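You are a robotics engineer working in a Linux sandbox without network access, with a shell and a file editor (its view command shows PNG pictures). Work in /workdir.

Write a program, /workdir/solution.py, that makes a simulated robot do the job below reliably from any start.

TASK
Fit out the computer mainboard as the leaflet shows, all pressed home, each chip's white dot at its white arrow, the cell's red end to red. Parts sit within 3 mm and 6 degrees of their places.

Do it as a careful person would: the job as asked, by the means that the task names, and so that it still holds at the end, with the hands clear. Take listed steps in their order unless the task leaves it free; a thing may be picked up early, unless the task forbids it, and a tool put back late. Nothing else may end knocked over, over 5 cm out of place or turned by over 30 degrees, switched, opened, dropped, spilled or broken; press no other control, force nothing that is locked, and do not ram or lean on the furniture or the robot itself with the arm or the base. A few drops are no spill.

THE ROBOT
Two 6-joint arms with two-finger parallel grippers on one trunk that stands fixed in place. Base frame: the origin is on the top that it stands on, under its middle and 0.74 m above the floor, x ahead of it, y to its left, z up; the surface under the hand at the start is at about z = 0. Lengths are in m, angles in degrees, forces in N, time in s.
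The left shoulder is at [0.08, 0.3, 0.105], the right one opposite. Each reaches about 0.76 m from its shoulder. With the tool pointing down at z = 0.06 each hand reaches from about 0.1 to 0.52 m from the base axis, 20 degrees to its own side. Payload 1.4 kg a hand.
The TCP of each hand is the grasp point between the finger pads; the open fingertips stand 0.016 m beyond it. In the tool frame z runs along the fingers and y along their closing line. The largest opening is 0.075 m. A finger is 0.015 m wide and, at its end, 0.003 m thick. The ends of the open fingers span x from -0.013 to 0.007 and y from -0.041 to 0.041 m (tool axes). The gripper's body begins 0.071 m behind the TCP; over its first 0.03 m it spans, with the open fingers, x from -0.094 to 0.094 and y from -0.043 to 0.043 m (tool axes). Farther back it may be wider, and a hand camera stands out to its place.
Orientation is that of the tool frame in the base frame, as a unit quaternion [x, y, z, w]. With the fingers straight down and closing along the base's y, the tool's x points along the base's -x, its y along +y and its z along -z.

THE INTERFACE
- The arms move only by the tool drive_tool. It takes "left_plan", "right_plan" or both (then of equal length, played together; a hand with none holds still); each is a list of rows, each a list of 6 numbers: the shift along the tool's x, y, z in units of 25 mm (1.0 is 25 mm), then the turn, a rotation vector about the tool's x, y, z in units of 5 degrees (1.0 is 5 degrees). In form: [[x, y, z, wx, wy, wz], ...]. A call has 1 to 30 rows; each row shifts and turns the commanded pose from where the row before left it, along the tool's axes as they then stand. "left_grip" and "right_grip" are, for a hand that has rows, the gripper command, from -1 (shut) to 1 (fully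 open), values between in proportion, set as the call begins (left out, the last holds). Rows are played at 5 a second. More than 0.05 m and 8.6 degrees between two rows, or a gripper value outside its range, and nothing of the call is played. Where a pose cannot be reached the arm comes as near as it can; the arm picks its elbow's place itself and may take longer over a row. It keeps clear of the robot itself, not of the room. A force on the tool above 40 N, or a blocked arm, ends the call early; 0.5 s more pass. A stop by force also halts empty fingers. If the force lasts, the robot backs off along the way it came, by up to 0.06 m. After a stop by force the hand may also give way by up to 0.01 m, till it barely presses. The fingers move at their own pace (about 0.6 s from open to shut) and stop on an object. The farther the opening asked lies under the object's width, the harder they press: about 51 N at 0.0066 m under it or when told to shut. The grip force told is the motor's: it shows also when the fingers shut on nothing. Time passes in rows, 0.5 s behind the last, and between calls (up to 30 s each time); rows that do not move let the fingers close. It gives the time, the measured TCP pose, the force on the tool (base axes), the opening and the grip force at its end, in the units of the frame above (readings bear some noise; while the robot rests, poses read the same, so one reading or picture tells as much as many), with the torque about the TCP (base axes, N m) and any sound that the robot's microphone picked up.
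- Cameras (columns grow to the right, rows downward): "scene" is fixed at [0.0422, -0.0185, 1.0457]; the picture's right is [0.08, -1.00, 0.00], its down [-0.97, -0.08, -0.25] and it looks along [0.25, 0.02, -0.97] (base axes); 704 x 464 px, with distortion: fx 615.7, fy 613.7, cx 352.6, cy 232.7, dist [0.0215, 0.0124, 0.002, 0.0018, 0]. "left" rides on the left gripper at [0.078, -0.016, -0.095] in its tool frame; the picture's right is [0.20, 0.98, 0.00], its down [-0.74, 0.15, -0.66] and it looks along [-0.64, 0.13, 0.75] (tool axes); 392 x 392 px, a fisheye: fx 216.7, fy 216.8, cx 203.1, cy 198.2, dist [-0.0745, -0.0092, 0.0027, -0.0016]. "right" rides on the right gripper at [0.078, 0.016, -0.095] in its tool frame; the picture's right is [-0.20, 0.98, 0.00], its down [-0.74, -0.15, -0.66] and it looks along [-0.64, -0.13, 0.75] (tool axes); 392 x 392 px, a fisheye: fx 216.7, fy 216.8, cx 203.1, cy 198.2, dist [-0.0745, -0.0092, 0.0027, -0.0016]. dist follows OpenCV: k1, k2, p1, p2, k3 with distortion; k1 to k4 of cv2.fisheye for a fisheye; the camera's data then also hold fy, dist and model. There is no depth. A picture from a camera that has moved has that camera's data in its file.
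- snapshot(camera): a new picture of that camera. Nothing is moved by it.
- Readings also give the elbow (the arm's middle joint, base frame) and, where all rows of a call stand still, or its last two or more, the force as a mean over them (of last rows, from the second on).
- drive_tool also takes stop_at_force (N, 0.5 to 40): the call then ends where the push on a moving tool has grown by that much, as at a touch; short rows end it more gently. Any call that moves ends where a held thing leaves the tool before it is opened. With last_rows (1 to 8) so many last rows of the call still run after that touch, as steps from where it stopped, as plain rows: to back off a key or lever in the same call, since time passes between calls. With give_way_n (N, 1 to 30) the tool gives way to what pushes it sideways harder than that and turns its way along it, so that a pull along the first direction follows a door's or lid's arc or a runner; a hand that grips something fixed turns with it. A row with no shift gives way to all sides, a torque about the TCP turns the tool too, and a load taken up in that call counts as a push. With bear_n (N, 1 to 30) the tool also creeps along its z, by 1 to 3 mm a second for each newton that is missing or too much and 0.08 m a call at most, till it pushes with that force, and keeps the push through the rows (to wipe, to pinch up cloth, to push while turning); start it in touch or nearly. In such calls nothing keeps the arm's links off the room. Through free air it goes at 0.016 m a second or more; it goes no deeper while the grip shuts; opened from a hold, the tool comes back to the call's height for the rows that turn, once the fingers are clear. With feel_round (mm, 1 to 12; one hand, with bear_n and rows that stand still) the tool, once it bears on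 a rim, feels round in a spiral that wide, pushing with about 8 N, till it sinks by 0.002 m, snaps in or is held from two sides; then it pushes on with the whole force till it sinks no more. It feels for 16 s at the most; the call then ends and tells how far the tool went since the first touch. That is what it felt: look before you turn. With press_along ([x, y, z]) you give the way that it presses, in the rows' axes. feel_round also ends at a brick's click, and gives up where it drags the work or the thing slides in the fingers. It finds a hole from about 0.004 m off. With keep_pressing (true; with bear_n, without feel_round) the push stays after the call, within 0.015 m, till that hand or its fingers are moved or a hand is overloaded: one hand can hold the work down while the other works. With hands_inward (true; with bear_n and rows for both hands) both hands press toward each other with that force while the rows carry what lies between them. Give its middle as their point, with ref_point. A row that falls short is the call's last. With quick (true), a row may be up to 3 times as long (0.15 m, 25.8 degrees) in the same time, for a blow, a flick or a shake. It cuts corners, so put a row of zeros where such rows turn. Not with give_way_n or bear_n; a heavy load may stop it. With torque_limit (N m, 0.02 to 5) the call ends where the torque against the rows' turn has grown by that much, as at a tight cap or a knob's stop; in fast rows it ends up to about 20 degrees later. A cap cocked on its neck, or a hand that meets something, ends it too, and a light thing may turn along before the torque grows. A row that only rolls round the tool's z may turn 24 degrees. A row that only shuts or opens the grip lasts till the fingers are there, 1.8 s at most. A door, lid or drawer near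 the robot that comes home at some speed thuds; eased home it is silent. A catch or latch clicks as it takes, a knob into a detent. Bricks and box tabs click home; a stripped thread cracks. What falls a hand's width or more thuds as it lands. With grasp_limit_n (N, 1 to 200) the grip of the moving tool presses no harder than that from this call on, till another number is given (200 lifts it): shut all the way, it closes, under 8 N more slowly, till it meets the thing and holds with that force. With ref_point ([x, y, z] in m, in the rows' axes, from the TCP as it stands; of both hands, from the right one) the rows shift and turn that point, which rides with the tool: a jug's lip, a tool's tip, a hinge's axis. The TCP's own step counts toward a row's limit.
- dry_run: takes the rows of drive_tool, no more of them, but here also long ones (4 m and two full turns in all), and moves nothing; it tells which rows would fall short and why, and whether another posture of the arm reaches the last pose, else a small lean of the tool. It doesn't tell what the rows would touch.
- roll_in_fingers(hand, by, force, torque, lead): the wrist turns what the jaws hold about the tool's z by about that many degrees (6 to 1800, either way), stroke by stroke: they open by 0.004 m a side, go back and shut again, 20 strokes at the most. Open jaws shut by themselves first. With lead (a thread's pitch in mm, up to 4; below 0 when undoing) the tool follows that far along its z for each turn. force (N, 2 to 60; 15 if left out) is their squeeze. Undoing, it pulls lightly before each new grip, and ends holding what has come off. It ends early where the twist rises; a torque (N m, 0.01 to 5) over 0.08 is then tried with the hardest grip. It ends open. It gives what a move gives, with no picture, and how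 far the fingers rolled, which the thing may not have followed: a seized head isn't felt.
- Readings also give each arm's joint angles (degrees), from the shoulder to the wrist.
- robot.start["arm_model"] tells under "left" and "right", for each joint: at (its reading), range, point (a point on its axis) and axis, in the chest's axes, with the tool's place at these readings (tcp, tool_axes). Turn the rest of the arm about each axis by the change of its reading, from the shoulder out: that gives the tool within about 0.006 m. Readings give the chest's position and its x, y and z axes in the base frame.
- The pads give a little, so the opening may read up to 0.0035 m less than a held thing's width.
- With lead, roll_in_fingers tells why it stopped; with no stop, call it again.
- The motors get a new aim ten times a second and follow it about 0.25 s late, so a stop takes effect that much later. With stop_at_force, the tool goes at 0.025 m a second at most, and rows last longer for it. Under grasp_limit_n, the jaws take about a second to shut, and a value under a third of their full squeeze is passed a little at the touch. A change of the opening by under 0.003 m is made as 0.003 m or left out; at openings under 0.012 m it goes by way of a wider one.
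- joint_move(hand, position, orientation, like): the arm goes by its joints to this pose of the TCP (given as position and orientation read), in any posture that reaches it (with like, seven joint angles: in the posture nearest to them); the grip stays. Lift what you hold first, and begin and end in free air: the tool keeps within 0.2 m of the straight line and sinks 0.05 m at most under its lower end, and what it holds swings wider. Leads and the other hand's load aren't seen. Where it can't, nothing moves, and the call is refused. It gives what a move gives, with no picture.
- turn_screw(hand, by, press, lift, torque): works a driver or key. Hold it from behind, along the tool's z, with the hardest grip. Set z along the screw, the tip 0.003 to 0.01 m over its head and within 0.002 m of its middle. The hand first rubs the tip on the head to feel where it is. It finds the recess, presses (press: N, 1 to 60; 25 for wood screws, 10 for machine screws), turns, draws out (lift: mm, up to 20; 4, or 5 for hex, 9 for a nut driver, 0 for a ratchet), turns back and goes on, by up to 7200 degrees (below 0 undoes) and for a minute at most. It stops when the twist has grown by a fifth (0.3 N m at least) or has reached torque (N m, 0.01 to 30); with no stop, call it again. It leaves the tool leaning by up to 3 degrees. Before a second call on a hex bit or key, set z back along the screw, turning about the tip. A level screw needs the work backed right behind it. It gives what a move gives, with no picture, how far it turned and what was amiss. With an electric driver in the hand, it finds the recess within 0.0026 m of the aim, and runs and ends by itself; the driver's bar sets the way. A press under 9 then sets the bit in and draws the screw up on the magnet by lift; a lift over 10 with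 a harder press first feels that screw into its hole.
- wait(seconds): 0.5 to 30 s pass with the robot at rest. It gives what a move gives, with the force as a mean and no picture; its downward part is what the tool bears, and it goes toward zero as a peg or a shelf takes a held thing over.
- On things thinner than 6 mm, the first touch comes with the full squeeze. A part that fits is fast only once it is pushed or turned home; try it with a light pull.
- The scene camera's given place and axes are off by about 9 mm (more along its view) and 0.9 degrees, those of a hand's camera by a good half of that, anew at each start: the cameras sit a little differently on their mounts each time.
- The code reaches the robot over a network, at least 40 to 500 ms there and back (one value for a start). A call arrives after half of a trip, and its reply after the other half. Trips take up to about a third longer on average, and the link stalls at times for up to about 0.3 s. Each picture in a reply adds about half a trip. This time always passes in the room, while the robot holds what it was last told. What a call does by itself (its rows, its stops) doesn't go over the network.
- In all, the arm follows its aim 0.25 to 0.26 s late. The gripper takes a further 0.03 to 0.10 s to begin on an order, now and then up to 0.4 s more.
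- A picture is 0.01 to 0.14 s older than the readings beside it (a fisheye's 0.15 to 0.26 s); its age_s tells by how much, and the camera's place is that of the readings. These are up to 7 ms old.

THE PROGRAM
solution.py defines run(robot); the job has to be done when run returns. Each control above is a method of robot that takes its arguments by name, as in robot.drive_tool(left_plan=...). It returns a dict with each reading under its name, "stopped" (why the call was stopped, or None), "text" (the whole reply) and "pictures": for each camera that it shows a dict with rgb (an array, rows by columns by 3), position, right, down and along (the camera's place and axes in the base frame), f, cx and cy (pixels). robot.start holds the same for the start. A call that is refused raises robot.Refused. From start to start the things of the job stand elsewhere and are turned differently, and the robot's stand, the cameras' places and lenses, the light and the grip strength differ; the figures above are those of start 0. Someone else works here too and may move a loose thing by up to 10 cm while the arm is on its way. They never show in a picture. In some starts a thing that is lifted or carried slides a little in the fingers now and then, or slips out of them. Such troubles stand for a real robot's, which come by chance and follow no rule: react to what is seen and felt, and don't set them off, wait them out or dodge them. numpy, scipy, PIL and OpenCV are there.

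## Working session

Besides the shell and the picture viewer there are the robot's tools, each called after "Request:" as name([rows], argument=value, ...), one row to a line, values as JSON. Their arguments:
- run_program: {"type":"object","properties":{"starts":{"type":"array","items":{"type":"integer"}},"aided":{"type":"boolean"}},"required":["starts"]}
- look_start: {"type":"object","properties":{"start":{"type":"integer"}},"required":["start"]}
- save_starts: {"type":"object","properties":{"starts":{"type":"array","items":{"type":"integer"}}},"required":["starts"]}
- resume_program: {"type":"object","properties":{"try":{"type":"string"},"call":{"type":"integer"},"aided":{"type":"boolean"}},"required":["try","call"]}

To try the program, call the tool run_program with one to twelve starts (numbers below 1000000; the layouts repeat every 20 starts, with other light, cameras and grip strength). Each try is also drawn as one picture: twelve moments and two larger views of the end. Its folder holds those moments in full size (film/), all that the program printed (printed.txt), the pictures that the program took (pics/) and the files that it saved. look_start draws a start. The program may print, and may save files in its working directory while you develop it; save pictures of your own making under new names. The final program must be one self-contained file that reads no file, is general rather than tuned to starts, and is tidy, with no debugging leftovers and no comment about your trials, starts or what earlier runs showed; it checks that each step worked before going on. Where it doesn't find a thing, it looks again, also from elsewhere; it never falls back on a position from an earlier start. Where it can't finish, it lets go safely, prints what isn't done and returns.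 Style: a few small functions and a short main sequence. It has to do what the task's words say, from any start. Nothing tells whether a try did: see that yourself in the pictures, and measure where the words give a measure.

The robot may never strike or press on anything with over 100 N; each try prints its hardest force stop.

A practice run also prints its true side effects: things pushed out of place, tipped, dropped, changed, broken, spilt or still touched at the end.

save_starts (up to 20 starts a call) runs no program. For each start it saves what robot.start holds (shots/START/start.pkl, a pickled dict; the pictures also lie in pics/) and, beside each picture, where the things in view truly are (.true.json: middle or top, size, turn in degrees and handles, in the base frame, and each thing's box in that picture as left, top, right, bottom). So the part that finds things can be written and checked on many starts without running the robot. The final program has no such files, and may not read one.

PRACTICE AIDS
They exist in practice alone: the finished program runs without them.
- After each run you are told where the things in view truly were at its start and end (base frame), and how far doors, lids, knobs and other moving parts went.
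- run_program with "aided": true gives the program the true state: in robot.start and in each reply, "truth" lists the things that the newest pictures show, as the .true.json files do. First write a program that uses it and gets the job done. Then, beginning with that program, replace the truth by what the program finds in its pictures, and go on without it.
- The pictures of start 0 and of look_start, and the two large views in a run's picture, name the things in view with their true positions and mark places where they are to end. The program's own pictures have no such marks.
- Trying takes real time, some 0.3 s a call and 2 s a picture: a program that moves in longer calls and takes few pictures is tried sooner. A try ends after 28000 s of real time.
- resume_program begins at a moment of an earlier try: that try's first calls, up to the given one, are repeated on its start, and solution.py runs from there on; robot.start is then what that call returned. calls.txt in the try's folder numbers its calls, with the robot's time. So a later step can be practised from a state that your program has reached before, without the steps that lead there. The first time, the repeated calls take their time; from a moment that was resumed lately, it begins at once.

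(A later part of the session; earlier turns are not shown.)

```bash
cd /workdir && ls && wc -l src/* dev/*.py && cat mk.sh && cat src/a_geom.py src/b_model.py
```

```text
dev
mk.sh
pics
runs
shots
solution.py
src
start0
tmp
   164 src/a_geom.py
   130 src/b_model.py
   163 src/c_region.py
   146 src/c_vision.py
   238 src/d_arm.py
   176 src/e_plan.py
   294 src/f_job.py
    18 dev/aims.py
    76 dev/ba.py
    45 dev/base0.py
    61 dev/cam.py
    26 dev/colstat.py
    21 dev/ex1.py
    25 dev/ex2.py
    23 dev/ex3.py
    64 dev/ex4.py
    77 dev/ex5.py
    67 dev/fake.py
   102 dev/fitall.py
    26 dev/fitall2.py
    65 dev/fitboard.py
    43 dev/fitfinger.py
    46 dev/fitloose.py
    26 dev/fitmat.py
    29 dev/fitmat2.py
    19 dev/fitmat3.py
    25 dev/joints.py
    26 dev/kin.py
    39 dev/kinfit.py
    39 dev/kinfit2.py
   131 dev/lib.py
    11 dev/loose.py
    10 dev/mont.py
    23 dev/mosaic.py
    22 dev/presses.py
    27 dev/probe2.py
    15 dev/rec.py
    24 dev/replay.py
    33 dev/ring.py
    17 dev/run.py
    21 dev/tdot.py
    11 dev/tkit.py
    25 dev/tloose.py
    16 dev/tparts.py
    35 dev/tplan.py
    13 dev/tplan2.py
    94 dev/track.py
   106 dev/wrap.py
  2933 total
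cd /workdir; cat src/a_geom.py src/b_model.py src/c_vision.py src/c_region.py src/d_arm.py src/e_plan.py src/f_job.py "$@" > solution.py
"""Fits out the mainboard: finds board and parts with the hand cameras, sets each part in and presses it home.

Lengths are in mm and angles in degrees. Poses are 4 x 4 matrices in the board's frame: origin on the table
under the board's middle, x to the back, y to the left, z up.
"""
from collections import namedtuple
from copy import copy
from itertools import product

import cv2
import numpy as np
from numpy.linalg import inv, norm
from scipy.optimize import linear_sum_assignment
from scipy.spatial import ConvexHull
from scipy.spatial.transform import Rotation

METAL = (153, 159, 166)  # bare metal has this colour facing up; facing sideways it mirrors what is around


class Trouble(Exception):
    """A step did not work."""


# ---------------------------------------------------------------- poses and shapes

def poses(steps):
    """Poses from rows of shift and rotation vector."""
    steps = np.asarray(steps, float)
    T = np.zeros(steps.shape[:-1] + (4, 4))
    T[..., :3, :3] = Rotation.from_rotvec(np.radians(steps[..., 3:]).reshape(-1, 3)).as_matrix().reshape(T[..., :3, :3].shape)
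    T[..., :3, 3], T[..., 3, 3] = steps[..., :3], 1
    return T


def pose(x=0, y=0, z=0, rx=0, ry=0, rz=0):
    return poses([x, y, z, rx, ry, rz])


def step(A, B):
    """Shift and rotation vector that lead from pose A to pose B, in A's axes."""
    T = inv(A) @ B
    return np.r_[T[:3, 3], Rotation.from_matrix(T[:3, :3]).as_rotvec(degrees=True)]


def carry(T, points):
    return points @ np.swapaxes(T[..., :3, :3], -1, -2) + T[..., None, :3, 3]


def about(pivot, by):
    """The motion that makes a step in the pivot's axes."""
    return pivot @ poses(by) @ inv(pivot)


class Solid:
    """A convex piece of one colour; its edges are sampled every `pitch` mm (0: not at all)."""

    def __init__(self, corners, colour, pitch=2.0):
        self.corners, self.colour = np.array(corners, float), colour
        self.hull = ConvexHull(self.corners)
        self.planes = self.hull.equations[np.unique(self.hull.equations.round(4) + 0.0, axis=0, return_index=True)[1]]
        self.middle = self.corners.mean(0)
        self.radius = norm(self.corners - self.middle, axis=1).max()
        on = abs(self.corners @ self.planes[:, :3].T + self.planes[:, 3]) < 1e-3
        samples = []
        for i, j in zip(*np.nonzero(np.triu(on.astype(int) @ on.T >= 2, 1))):
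            along = self.corners[j] - self.corners[i]
            length = norm(along)
            if pitch and length > 1.2:
                n = max(1, int((length - 1.5) / pitch))
                samples += [np.r_[self.corners[i] + along * (0.5 + (k - (n - 1) / 2) * pitch / length), along / length]
                            for k in range(n)]
        self.samples = np.reshape(samples, (-1, 6))


def box(xs, ys, zs, colour, pitch=2.0):
    """A box from three ranges; a single number stands for a range from -it to +it."""
    return Solid(list(product(*[(-r, r) if np.isscalar(r) else r for r in (xs, ys, zs)])), colour, pitch)


def ring(radius, n):
    angles = (np.arange(n) + 0.5) * 2 * np.pi / n
    return zip(radius * np.cos(angles), radius * np.sin(angles))


def disc(x, y, zs, radius, colour, pitch=1.5):
    return Solid([(x + a, y + b, z) for a, b in ring(radius * 1.03, 8 if radius < 3 else 12) for z in zs], colour, pitch)


def rod(ys, radius, colour, pitch=1.5):
    return Solid([(a, y, b) for a, b in ring(radius * 1.01, 16) for y in ys], colour, pitch)


class Thing:
    """Solids that move together, at the pose T (None while it isn't known)."""

    def __init__(self, solids, T=None):
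        self.solids, self.T = solids, T
        self.corners = np.vstack([s.corners for s in solids])
        self.samples = np.vstack([s.samples for s in solids])
        self.colours = np.vstack([np.tile(s.colour, (len(s.samples), 1)) for s in solids])
        self.low, self.high = (np.array([end(s.corners, 0) for s in solids]) for end in (np.min, np.max))
        self.middle = (self.low.min(0) + self.high.max(0)) / 2

    def at(self, T):
        other = copy(self)
        other.T = T
        return other

    def skin(self, n):
        """About n points spread over the outside: places, normals, their solids' numbers, and the area of each."""
        rng = np.random.default_rng(0)
        faces = np.vstack([s.corners[s.hull.simplices] for s in self.solids])
        normals = np.vstack([s.hull.equations[:, :3] for s in self.solids])
        owners = np.repeat(np.arange(len(self.solids)), [len(s.hull.simplices) for s in self.solids])
        areas = np.cumsum(norm(np.cross(faces[:, 1] - faces[:, 0], faces[:, 2] - faces[:, 0]), axis=1) / 2)
        i = rng.permutation(np.searchsorted(areas, (np.arange(n) + 0.5) * areas[-1] / n))
        points = np.einsum('nk,nkj->nj', rng.dirichlet((1, 1, 1), n), faces[i])
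        bare = gap(points + 0.02 * normals[i], [self.at(pose())]) > 0
        return points[bare], normals[i][bare], owners[i][bare], areas[-1] / n


def gap(points, things, most=8.0):
    """How far each point stays clear of the things; below 0 it is inside one."""
    least = np.full(len(points), most)
    for thing in things:
        local = carry(inv(thing.T), points)
        near = np.flatnonzero(((local > thing.low.min(0) - most) & (local < thing.high.max(0) + most)).all(1))
        close = ((local[near, None] > thing.low - most) & (local[near, None] < thing.high + most)).all(2)
        for k in np.flatnonzero(close.any(0)):
            i, planes = near[close[:, k]], thing.solids[k].planes
            least[i] = np.minimum(least[i], (local[i] @ planes[:, :3].T + planes[:, 3]).max(1))
    return least


def skyline(things):
    """A function that gives the height of the things at x and y."""
    heights, half = np.zeros((1400, 1400), np.float32), 700
    outlines = [carry(thing.T, solid.corners) for thing in things for solid in thing.solids]
    for corners in sorted(outlines, key=lambda c: c[:, 2].max()):
        cv2.fillConvexPoly(heights, cv2.convexHull(np.int32(corners[:, 1::-1].round() + half)), corners[:, 2].max())
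    return lambda points: heights[tuple(np.moveaxis(np.clip(points[..., :2] + half + 0.5, 0, 1399).astype(int), -1, 0))]


def cast(things, eye, rays):
    """Distance to, and colour of, the first solid on each ray."""
    depth, colour = np.full(len(rays), 1e4), np.full((len(rays), 3), np.nan)
    for thing in things:
        origin, ways = (eye - thing.T[:3, 3]) @ thing.T[:3, :3], rays @ thing.T[:3, :3]
        for solid in thing.solids:
            to = solid.middle - origin
            cone = to @ to - solid.radius ** 2
            i = np.flatnonzero(ways @ to > np.sqrt(cone)) if cone > 0 else np.arange(len(rays))
            if len(i):
                slope = solid.planes[:, :3] @ ways[i].T + 1e-12
                reach = -(solid.planes[:, :3] @ origin + solid.planes[:, 3])[:, None] / slope
                fronts = np.where(slope < 0, reach, -1e9)
                enter, leave = fronts.max(0), np.where(slope > 0, reach, 1e9).min(0)
                hit = (enter < leave) & (enter > 0) & (enter < depth[i])
                depth[i[hit]], colour[i[hit]] = enter[hit], solid.colour
                if solid.colour == METAL:
                    colour[i[hit & (solid.planes[fronts.argmax(0), :3] @ thing.T[2, :3] < 0.6)]] = np.nan
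    return depth, colour


# ---------------------------------------------------------------- what the things look like

GREEN, BLACK, WHITE, CREAM, RED = (42, 96, 63), (42, 44, 48), (206, 212, 219), (162, 163, 152), (165, 52, 49)
MAT, TABLE, WOOD, PINK, HAND = (120, 148, 175), (29, 102, 100), (155, 130, 95), (205, 141, 171), (55, 59, 62)
PURPLE, GREY, GOLD, BLUE, VAGUE = (98, 73, 128), (107, 110, 122), (165, 135, 55), (54, 90, 184), (np.nan,) * 3
YELLOW, GAPS = (210, 183, 62), (84, 88, 92)
MAT_TOP, BOARD_TOP = 14.0, 27.6

# name: socket's x and y, half length, half width, colour, mark in the middle
CHIPS = {'processor': (48, 108, 25.9, 6.8, PURPLE, GOLD), 'video chip': (48, 30, 25.9, 6.8, WHITE, GOLD),
         'clock crystal': (48, -30, 9.2, 5.1, METAL, None), 'system chip': (0, 116, 18.3, 6.8, GREY, RED),
         'letters chip': (0, 56, 18.3, 6.8, GREY, BLUE), 'sound chip': (0, -4, 18.3, 6.8, BLACK, None),
         'right port chip': (-48, 30, 25.9, 6.8, BLACK, None), 'left port chip': (-48, 108, 25.9, 6.8, BLACK, None)}
MEMORY_SLOTS = (0, -22, -44, -66)


def around(middle, half):
    return middle - half, middle + half


def cradle(x, y, foot, inner, outer, half, floor, top, colour):
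    """A U-shaped rest across y."""
    return [box(around(x, inner), around(y, half), (foot, floor), colour)] + [
        box((x + s * inner, x + s * outer), around(y, half), (foot, top), colour) for s in (-1, 1)]


def board_shape():
    z = BOARD_TOP
    solids = [box(85.5, 153.6, (15, z - 1.7), CREAM, 0), box(84.5, 153, (z - 1.6, z), GREEN, 0),
              box((40.9, 67.5), (-140.5, -98.1), (z, z + 5), BLACK)]
    for x, y, length, width, _, _ in CHIPS.values():
        solids.append(box(around(x, width + 3.7), around(y, length + 1.7), (z, z + 4.2), BLACK, 2.5))
        solids.append(Solid([(x + a, y + length + b, h) for a, b in ((0, 2.9), (5.6, 7.5), (-5.6, 7.5))
                             for h in (z, z + 0.02)], WHITE))
    solids += [box(around(x, 3.7), around(-95, 47.8), (z, z + 6), WHITE, 3) for x in MEMORY_SLOTS]
    solids += [disc(73, y, (z, z + 12), 3.8, VAGUE, 0) for y in (142, -1, -41)]
    for s in (-1, 1):
        solids += [box((s * 85.5, s * 88.7), 156.9, (MAT_TOP, z + 6.3), CREAM, 4),
                   box(88.7, (s * 153.6, s * 156.9), (MAT_TOP, z + 6.3), CREAM, 4),
                   box(around(-50, 6), around(-23 + s * 12.5, 2.9), (z, z + 6.9), METAL),
                   box(around(52.1, 7.1), around(-68.1 + s * 14.5, 1.2), (z, z + 12.5), BLACK if s > 0 else RED)]
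        solids += cradle(52.1, -68.1 + s * 8, z, 7.4, 10, 2.6, z + 3.3, z + 8.5, BLACK)
    return solids


def bench_shape():
    """The table and the mat with its fixed blocks, racks and rests."""
    z = MAT_TOP
    solids = [box(900, 900, (-9, 0), TABLE, 0), box(149.1, 369.6, (z - 0.05, z), MAT, 4),
              box(149.09, 369.59, (0, z - 0.05), WOOD, 4),
              box((53.2, 66.7), (-336.4, -305), (z, 21.1), PINK), box((45.2, 53.2), (-336.4, -329.2), (z, 21.1), PINK)]
    for s in (-1, 1):
        solids += [box((s * 89.5, s * 100.5), 17.9, (z, 25.3), WOOD, 3), box(17.9, (s * 157.5, s * 168.5), (z, 25.3), WOOD, 3)]
        solids += cradle(114.7, -235.5 + s * 9.3, z, 7.3, 9.5, 2, 19.7, 26.2, WOOD)
        solids += cradle(118.3, -320.9 + s * 12.6, z, 3.3, 6.2, 2.6, 23.8, 25.8, WOOD)
        solids += [box((x + k, x + 5.2 * k), around(-255.7 + s * 28.4, 5.8), (z, 18.7), WOOD)
                   for x in (-1, -40.1, -79.2, -118.2) for k in (-1, 1)]
    for y, lengths in ((232.3, (21.6, 14, 21.6, 14)), (320.3, (4.8, 21.6, 14, 21.6))):
        solids += [box(around(x, 6.2 if length > 5 else 4.5), around(y, length), (z, 24.2), PINK)
                   for x, length in zip((-110, -40, 30, 100), lengths)]
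    return solids


def room_shape():
    """The leaflet's stand and the wall."""
    return [Solid([(x, y, z) for x, z in ((158, 0), (336, 270), (345, 0)) for y in (-217, 217)], VAGUE, 0),
            box(900, (-600, -515), (0, 900), VAGUE, 0)]


def chip_shape(length, width, colour, mark):
    """Origin in the middle of the top, the dot toward +y."""
    solids = [box(width, length, (-4.5, 0), colour, 1.5), disc(0, length - 4.9, (0, 0.03), 1.7, WHITE, 1)]
    solids += [box((s * (width - 0.3), s * (width + 1.1)), length - 0.8, (-8, -2), VAGUE, 0) for s in (-1, 1)]
    if mark:
        solids.append(box(5.5, 8.1, (0, 0.05), mark, 1) if mark == GOLD else disc(0, 0, (0, 0.05), 4.3, mark, 1))
    return solids


def memory_shape():
    """Origin in the middle of the top edge, the chips toward -x."""
    return [box(0.6, 44.7, (-21, 0), GREEN)] + [box((-3.1, -0.6), around(y, 9), (-12.3, -2.2), BLACK) for y in (-27, 0, 27)]


def cell_shape():
    return [rod((-5.6, 12), 7.3, BLUE), rod((-12, -5.6), 7.3, RED)]


def fuse_shape():
    return [rod((-10, 10), 2.7, WHITE)] + [rod((s * 10, s * 16), 3.1, METAL) for s in (-1, 1)]


def modulator_shape():
    jack = Solid([(x, a - 11.75, b - 9.4) for a, b in ring(4.4, 12) for x in (13.75, 21.1)], GOLD, 1)
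    return [box(13.75, 21.7, (-19, 0), METAL, 1.2), box((-8.75, 8.3), (-5.9, 18.4), (0, 0.05), YELLOW, 1),
            box(around(-7.8, 0.7), (-4.4, 16.8), (-24, -19), GOLD, 1), jack]


def sink_shape():
    """The gaps between the fins count as dark stripes."""
    return ([box(9.6, 25.9, (-12.4, 0), METAL, 1.2), box(9.5, 28.5, (-14.2, -12.4), METAL, 1.2)]
            + [box(around(x, 1.4), 25.95, (-12, 0.05), GAPS, 1.2) for x in (-6.66, -2.22, 2.22, 6.66)]
            + [box(6, (s * 26.4, s * 28.5), (-18, -14.2), METAL, 1) for s in (-1, 1)])


def finger_shape(side):
    """A finger in the tool's axes, with its pad at y = 0."""
    def section(z, back, front, thick):
        return [(x, side * y, z) for x in (back, front) for y in (0.2, 0.2 + thick)]
    tip, knee, root = section(16, -6, 6.7, 2.8), section(-14, -28.5, 8.4, 6.7), section(-45, -49, 9.2, 18.7)
    return [Solid(tip + knee, HAND, 1), Solid(knee + root, HAND, 0), Solid(root + section(-62, -90, 10, 28), HAND, 0)]


FINGERS = {side: Thing(finger_shape(side)) for side in (-1, 1)}
PALM = Thing([box((-94, 14), 52, (-100, -62), HAND, 0)])
TIP = 16.4


def hand_at(T, opening):
    return [FINGERS[side].at(T @ pose(y=side * opening / 2)) for side in (-1, 1)] + [PALM.at(T)]


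def trunk_shape(other_side):
    """The camera's pole, the arms' feet and the other arm at rest, in the robot's base frame."""
    y = 300 * other_side
    return ([disc(0, 0, (0, 900), 55, VAGUE, 0), box((0, 510), around(y, 65), (170, 420), VAGUE, 0),
             box((290, 510), around(y, 65), (85, 170), VAGUE, 0)]
            + [disc(60, s * 300, (0, 145), 46, VAGUE, 0) for s in (-1, 1)]
            + [box((10, 110), (s * 160, s * 385), (0, 6), VAGUE, 0) for s in (-1, 1)])
```

```bash
cd /workdir && cat src/c_vision.py src/c_region.py
```

```text
# ---------------------------------------------------------------- pictures

class View:
    """A hand camera's picture, taken from the pose T past the hand's own parts."""

    def __init__(self, picture, T=None, hand=()):
        self.rgb, self.T, self.hand, self.fit = picture['rgb'].astype(np.float32), T, hand, 0
        self.focal, self.centre = np.array([picture['f'], picture['fy']]), np.array([picture['cx'], picture['cy']])
        self.bend, self.tint = np.r_[picture['dist'][3::-1], 1], np.zeros(3)

    def pixels(self, local):
        """Where points, given in the camera's axes, show in the picture."""
        off_axis = np.hypot(local[..., 0], local[..., 1]) + 1e-9
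        angle = np.minimum(np.arctan2(off_axis, local[..., 2]), 1.4)
        return local[..., :2] * (angle * np.polyval(self.bend, angle ** 2) / off_axis)[..., None] * self.focal + self.centre

    def project(self, points):
        return self.pixels(carry(inv(self.T), points))

    def rays(self, pixels):
        flat = (pixels - self.centre) / self.focal
        radius, angles = norm(flat, axis=-1, keepdims=True) + 1e-9, np.linspace(0, 1.4, 500)
        angle = np.interp(radius, angles * np.polyval(self.bend, angles ** 2), angles)
        return np.concatenate([flat * np.sin(angle) / radius, np.cos(angle)], -1) @ self.T[:3, :3].T

    def shows(self, pixels):
        return ((norm((pixels - self.centre) / self.focal, axis=-1) < 0.93)
                & (pixels > 6).all(-1) & (pixels < np.array(self.rgb.shape[1::-1]) - 7).all(-1))


def sample(image, pixels, how=cv2.INTER_LINEAR):
    return cv2.remap(image, pixels.astype(np.float32), None, how)


def outline(view, targets, scene):
    """The targets' edge points that should show in the view: places, pixels, normals and colour steps."""
    points = np.vstack([carry(t.T, t.samples[:, :3]) for t in targets])
    along = np.vstack([t.samples[:, 3:] @ t.T[:3, :3].T for t in targets])
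    own = np.vstack([t.colours for t in targets])
    pixels = view.project(points)
    tangent = view.project(points + 0.1 * along) - pixels
    keep = view.shows(pixels) & (norm(tangent, axis=1) > 0.04)
    points, own, pixels, tangent = points[keep], own[keep], pixels[keep], tangent[keep]
    normal = tangent[:, ::-1] * [-1, 1] / norm(tangent, axis=1, keepdims=True)
    beside = pixels[:, None] + normal[:, None] * np.array([-1.6, -0.25, 0.25, 1.6])[:, None]
    depth, colour = cast(scene + view.hand, view.T[:3, 3], view.rays(beside).reshape(-1, 3))
    depth, colour = depth.reshape(-1, 4) - norm(points - view.T[:3, 3], axis=1)[:, None], colour.reshape(-1, 4, 3)
    change = colour[:, 2] - colour[:, 1]
    contrast = norm(change, axis=1)
    mine = ((colour[:, 1:3] == own[:, None]).all(2) & (abs(depth[:, 1:3]) < 3)).any(1) & (depth[:, 1:3].min(1) > -3)
    keep = mine & (contrast > 35) & (norm(colour[:, [0, 3]] - colour[:, [1, 2]], axis=2).max(1) < 0.3 * contrast)
    return points[keep], pixels[keep], normal[keep], change[keep]


def agreement(gradient, change, penalty):
    """How much of a colour gradient goes the way of the expected colour step."""
    along = (gradient * change).sum(-1) / norm(change, axis=-1)
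    return along - penalty * np.sqrt(np.maximum((gradient ** 2).sum(-1) - along ** 2, 0))


def measure(view, pixels, normal, change, reach):
    """How far along its normal each edge really lies, and how clearly it shows."""
    offsets = np.arange(-reach - 2.5, reach + 2.6, 0.5)
    line = pixels[:, None] + normal[:, None] * offsets[:, None]
    profile = np.mean([sample(view.rgb, line + k * normal[:, None, ::-1] * [1, -1], cv2.INTER_CUBIC) for k in (-1, 0, 1)], 0)
    taps = np.arange(-4, 5)[None] * 0.5
    kernel = taps * np.exp(-taps ** 2)
    kernel /= (kernel * taps).sum()
    offsets, change = offsets[4:-4], change[:, None]
    clear = agreement(cv2.filter2D(profile, -1, kernel)[:, 4:-4], change, 0.7)
    steep = agreement(cv2.filter2D(np.maximum(profile / 255, 0) ** 2.2, -1, kernel)[:, 4:-4], change, 0)
    peak = (steep[:, 1:-1] >= steep[:, :-2]) & (steep[:, 1:-1] > steep[:, 2:])
    worth = np.minimum(clear, 0.15 * norm(change, axis=2) + 0.2 * clear) * np.exp(-0.5 * (offsets / reach) ** 2)
    worth = np.where(peak, worth[:, 1:-1], -1)
    i, j = np.arange(len(worth)), worth.argmax(1) + 1
    a, b, c = steep[i, j - 1], steep[i, j], steep[i, j + 1]
    return offsets[j] + 0.25 * (a - c) / np.minimum(a - 2 * b + c, -1e-9), np.where(worth.max(1) > 0, clear[i, j], 0)


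def evolve(score, trials, spread, rounds):
    """The best of the trial steps after some rounds of crossing and shaking the best ones."""
    rng = np.random.default_rng(0)
    for k in range(rounds):
        best = trials[np.argsort(-score(trials, k))[:40]]
        a, b, c = (best[rng.integers(0, n, 700)] for n in (10, 40, 40))
        trials = np.vstack([best, a + 0.5 * (b - c) + rng.multivariate_normal(np.zeros(6), spread, 700) * 0.1 * 0.8 ** k])
    return best[0]


def rough_step(views, targets, scene, pivot, spread):
    """The step about the pivot, within the spread, that lays the targets' outline on the pictures' edges."""
    rng = np.random.default_rng(0)
    outlines = [outline(view, targets, scene) for view in views]
    blurs = (5, 4, 3, 2.5, 2, 1.5, 1.2)

    def score(trials, k):
        total = -0.02 * (trials @ inv(spread) * trials).sum(1)
        for view, (points, _, normal, change) in zip(views, outlines):
            i = rng.permutation(len(points))[:300]
            if len(i):
                pixels = view.pixels(carry(inv(view.T) @ pivot @ poses(trials) @ inv(pivot), points[i]))
                soft = cv2.GaussianBlur(view.rgb, (0, 0), blurs[k])
                gradient = (sample(soft, pixels + normal[i]) - sample(soft, pixels - normal[i])) * blurs[k] / 2
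                total += np.clip(agreement(gradient, change[i], 0.5), 0, 12).mean(1)
        return total

    return evolve(score, rng.multivariate_normal(np.zeros(6), spread, 3000), spread, len(blurs))


def align(views, targets, scene, pivot, spread, rough=False):
    """Fit the targets to the edges in the views, by one step about the pivot with the given covariance.

    Gives the step, its remaining covariance, and the share and number of the edge points that then fit.
    """
    before = [t.T for t in targets]
    total = rough_step(views, targets, scene, pivot, spread) if rough else np.zeros(6)
    left, fits = spread, np.zeros(0, bool)
    for reach in (4, 3, 2, 2):
        moved = pivot @ poses(total)
        for target, T in zip(targets, before):
            target.T = moved @ inv(pivot) @ T
        rows = []
        for view in views:
            points, pixels, normal, change = outline(view, targets, scene)
            if len(points):
                shifted = view.project(carry(pivot @ poses(total + 0.01 * np.eye(6)) @ inv(moved), points))
                rows.append(np.c_[((shifted - pixels) * normal).sum(2).T / 0.01,
                                  np.transpose(measure(view, pixels, normal, change, reach))])
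        if not rows:
            break
        slopes, off, clear = np.vstack(rows)[:, :6], *np.vstack(rows)[:, 6:].T
        more = np.zeros(6)
        for width in reach * np.array([1, 0.5, 0.3, 0.2]):
            weight = np.clip(clear / 12, 0, 1) ** 2 / (1 + ((off - slopes @ more) / width) ** 2) ** 2
            left = inv(slopes.T @ (slopes * weight[:, None]) + inv(spread))
            more = left @ (slopes.T @ (weight * off) - inv(spread) @ total)
        total, fits = total + more, (abs(off - slopes @ more) < 0.7) & (clear > 3)
    for target, T in zip(targets, before):
        target.T = T
    return total, left, fits.sum() / max(len(fits), 1), fits.sum()


def spread_of(*sigmas):
    return np.diag(np.square(sigmas, dtype=float))


# ---------------------------------------------------------------- finding things by their colours

WAYS = Rotation.random(300, 0).apply([0, 0, 1])
FACES = poses([(0, 0, 0, *turn, 0) for turn in ((0, 0), (0, 90), (0, -90), (90, 0), (-90, 0), (0, 180))])
COARSE = np.dstack(np.meshgrid(*[np.arange(98) * 4 + 1.5] * 2))


def shades(rgb):
    """Brightness and two hues, on a log scale."""
    return np.log(np.add(rgb, 12.0)) @ np.array([[0.333, 0.707, -0.408], [0.333, 0, 0.816], [0.333, -0.707, -0.408]])


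def likeness(seen, colour):
    """How likely the shades are on a face of the colour, be it in light, shadow or glare."""
    own = shades(colour)
    strength, (a, b) = norm(own[1:]), own[1:] / norm(own[1:])
    widths = np.array([0.5 if colour in (METAL, GAPS) else 0.35, 0.05 + 0.25 * strength, 0.045 + 0.06 * strength])
    off = (seen - own) @ np.array([[1, 0, 0], [0, a, -b], [0, b, a]]) / widths
    return (1 + (off ** 2).sum(-1) / 6) ** -4.5 / (1000 * widths.prod())


def backdrop(view, scene):
    """The colours that the known things give the picture, coarsely; not a number where that is unknown."""
    colours = cast(scene + view.hand, view.T[:3, 3], view.rays(COARSE).reshape(-1, 3))[1].reshape(98, 98, 3)
    colours[(colours == HAND).all(2) | ~view.shows(COARSE)] = np.nan
    return colours


def tint_of(view, scene):
    """The camera's colour cast, told by the mat."""
    mat = (backdrop(view, scene) == MAT).all(2)
    return np.median(shades(sample(view.rgb, COARSE)[mat]), 0) - shades(MAT) if mat.sum() > 150 else view.tint


def evidence(view, colours, scene):
    """For each colour a map from 1 (the pixel has it, and the scene doesn't explain that) to -1."""
    seen, behind = shades(cv2.GaussianBlur(view.rgb, (0, 0), 0.7)) - view.tint, backdrop(view, scene)

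    def widened(mask, by):
        return cv2.dilate(np.kron(np.uint8(mask), np.ones((4, 4), np.uint8)), np.ones((by, by))) > 0

    usual = np.zeros(seen.shape[:2])
    for colour in np.unique(behind[~np.isnan(behind[..., 0])], axis=0):
        there = widened((behind == colour).all(2), 7)
        usual[there] = np.maximum(usual[there], likeness(seen[there], tuple(colour)))
    maps = []
    for colour in colours:
        own, floor = likeness(seen, colour), 0.05 * likeness(shades(colour), colour)
        maps.append((own - usual - floor) / (own + usual + 1.5 * floor))
        if colour == GAPS:
            grooves = cv2.morphologyEx(np.float32(seen[..., 0]), cv2.MORPH_BLACKHAT, np.ones((7, 7)))
            maps[-1] = np.clip(cv2.blur(grooves, (5, 5)) / 0.05 - 1.5, -1, maps[-1])
    return np.where(widened(np.isnan(behind[..., 0]), 3), np.nan, maps)


class Looks:
    """Coloured points on a thing's outside, and how much each of them shows in each of the WAYS."""

    def __init__(self, thing, n):
        points, normals, owners, area = thing.skin(n)
        plain = [solid.colour != VAGUE for solid in thing.solids]
        self.points, self.normals, owners = (a[np.take(plain, owners)] for a in (points, normals, owners))
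        self.colours = sorted({thing.solids[k].colour for k in owners})
        self.paint = np.array([self.colours.index(thing.solids[k].colour) for k in owners])
        self.mirrors = np.array([colour == METAL for colour in self.colours])[self.paint]
        self.middle, alone = thing.middle, [thing.at(pose())]
        telling = np.array([2 if colour in (GOLD, YELLOW, RED, BLUE, GAPS) else 1 for colour in self.colours])[self.paint]
        self.shown = np.zeros((len(WAYS), len(owners)), np.float32)
        for shown, way in zip(self.shown, WAYS):
            rays = self.points - 3000 * way
            free = cast(alone, 3000 * way, rays / norm(rays, axis=1, keepdims=True))[0] > norm(rays, axis=1) - 0.3
            shown[:] = np.maximum(self.normals @ way, 0) * free * telling * area

    def score(self, Ts, views, maps):
        """How far the views bear out each of the poses, and how much of the thing they could show."""
        total, area = np.zeros((2, len(Ts)))
        dull = ~self.mirrors | (Ts[:, 2, :3] @ self.normals.T > 0.6)
        for view, values in zip(views, maps):
            local = carry(np.float32(inv(view.T) @ Ts), np.float32(self.points))
            to_eye = np.einsum('ni,nij->nj', view.T[:3, 3] - Ts[:, :3, 3], Ts[:, :3, :3]) - self.middle
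            x, y = np.moveaxis(np.clip(view.pixels(local) + 0.5, 0, 391).astype(int), -1, 0)
            found = values[self.paint, y, x]
            weight = self.shown[(to_eye @ WAYS.T).argmax(1)] * dull * ~np.isnan(found) * 150 ** 2 / (local ** 2).sum(2)
            total, area = total + (weight * np.nan_to_num(found)).sum(1), area + weight.sum(1)
        return total, area

    def quality(self, Ts, views, maps):
        total, area = self.score(Ts, views, maps)
        return total / (area + 30)


def search(looks, views, maps, Ts, shake, lay=lambda Ts: Ts):
    """Climb from the trial poses to the best one; `lay` puts poses on the ground. Also tells how well it fits."""
    rng = np.random.default_rng(0)

    def rate(Ts):
        totals = np.concatenate([looks.score(Ts[i:i + 500], views, maps)[0] for i in range(0, len(Ts), 500)])
        return totals, carry(Ts, looks.middle[None])[:, 0]

    Ts = lay(Ts)
    totals, middles = rate(Ts)
    for keep, size in ((60, 1), (50, 0.8), (40, 0.6), (25, 0.5), (15, 0.4), (10, 0.3), (6, 0.2), (3, 0.12), (1, 0.08)):
        best = np.argsort(-totals * 0.985 ** middles[:, 2])[:keep]
        steps = rng.normal(size=(20 + 200 // keep, len(best), 6)) * shake * size
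        steps[0] = 0
        pivots = poses(np.c_[middles[best], np.zeros((len(best), 3))])
        Ts = lay((about(pivots, steps) @ Ts[best]).reshape(-1, 4, 4))
        totals, middles = rate(Ts)
        heirs = (totals * 0.96 ** middles[:, 2]).reshape(-1, len(best)).argmax(0) * len(best) + np.arange(len(best))
        Ts, totals, middles = Ts[heirs], totals[heirs], middles[heirs]
    return Ts[0], looks.quality(Ts, views, maps)[0]


def lying(thing, looks, views, scene, centre, radius):
    """The likeliest pose of a thing that lies any way up within the radius of the centre, and how well that fits."""
    rng, n = np.random.default_rng(0), 6000
    ground, maps = skyline(scene), [evidence(view, looks.colours, scene) for view in views]
    places = np.array([(*(centre[:2] + d), 0) for d in product(np.arange(-radius, radius + 1, 3.0), repeat=2)])
    places[:, 2] = ground(places) + np.ptp(thing.corners, axis=0).min() / 2
    signs = np.zeros(len(places))
    for view, values in zip(views, maps):
        x, y = np.clip(view.project(places), 0, 391).astype(int).T
        signs += cv2.blur(np.nan_to_num(values).max(0), (7, 7))[y, x]
    odds = np.maximum(signs, 0) ** 2 * (places[:, 2] < 70) + 1e-6
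    places = places[rng.choice(len(places), n, p=odds / odds.sum())]
    tilts = np.c_[np.zeros((n, 3)), rng.normal(size=(n, 2)) * rng.choice([1, 10, 22], (n, 1)), np.zeros(n)]
    Ts = (poses(np.c_[places, np.zeros((n, 2)), rng.uniform(-180, 180, n)]) @ poses(tilts)
          @ FACES[rng.choice(6, n, p=[0.4, 0.15, 0.15, 0.05, 0.05, 0.2])] @ pose(*-looks.middle))
    support = np.vstack([looks.points[:150], thing.corners[:8], thing.corners[ConvexHull(thing.corners).vertices]])

    def lay(Ts):
        points = carry(Ts, support)
        Ts[:, 2, 3] += (ground(points) - points[..., 2]).max(1)
        return Ts

    return search(looks, views, maps, Ts, [3, 3, 0, 7, 7, 8], lay)


KIT = Looks(Thing(board_shape() + bench_shape()[1:]), 2500)


def find_kit(views, centre, radius, turns):
    """The pose of the mat with the board on it, within the radius of the centre, and how well that fits."""
    maps = [evidence(view, KIT.colours, [Thing(bench_shape()[:1], pose())]) for view in views]
    shifts = np.arange(-radius, radius + 1, 20)
    Ts = poses([(centre[0] + x, centre[1] + y, 0, 0, 0, turn) for x, y, turn in product(shifts, shifts, turns)])
    return search(KIT, views, maps, Ts, [10, 10, 0, 0, 0, 1.5])


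def dot_lead(chip, views):
    """How much more a chip's +y end than its other end shows a light dot and a dark notch, in percent."""
    length, marks = chip.high[0, 1], {1: [], -1: []}
    for view, end in product(views, marks):
        points = carry(chip.T, np.array([(x, end * (length - y), 0) for y in (5.7, 4.9, 4.1, 2, 1.5, 1)
                                         for x in (-0.6, 0, 0.6, -3.8, -3, 3, 3.8)]))
        pixels, distance = view.project(points), norm(points[0] - view.T[:3, 3])
        if distance < 210 and view.shows(pixels).all() and cast(view.hand, view.T[:3, 3], view.rays(pixels))[0].min() > distance:
            light = 100 * shades(sample(view.rgb, pixels.reshape(6, 7, 2), cv2.INTER_CUBIC).clip(0))[..., 0]
            excess = light[:, :3].mean(1) - light[:, 3:].mean(1)
            marks[end].append(excess[:3].mean() - excess[3:].mean())
    return sum(end * sum(found) / (len(found) + 0.5) for end, found in marks.items())
```

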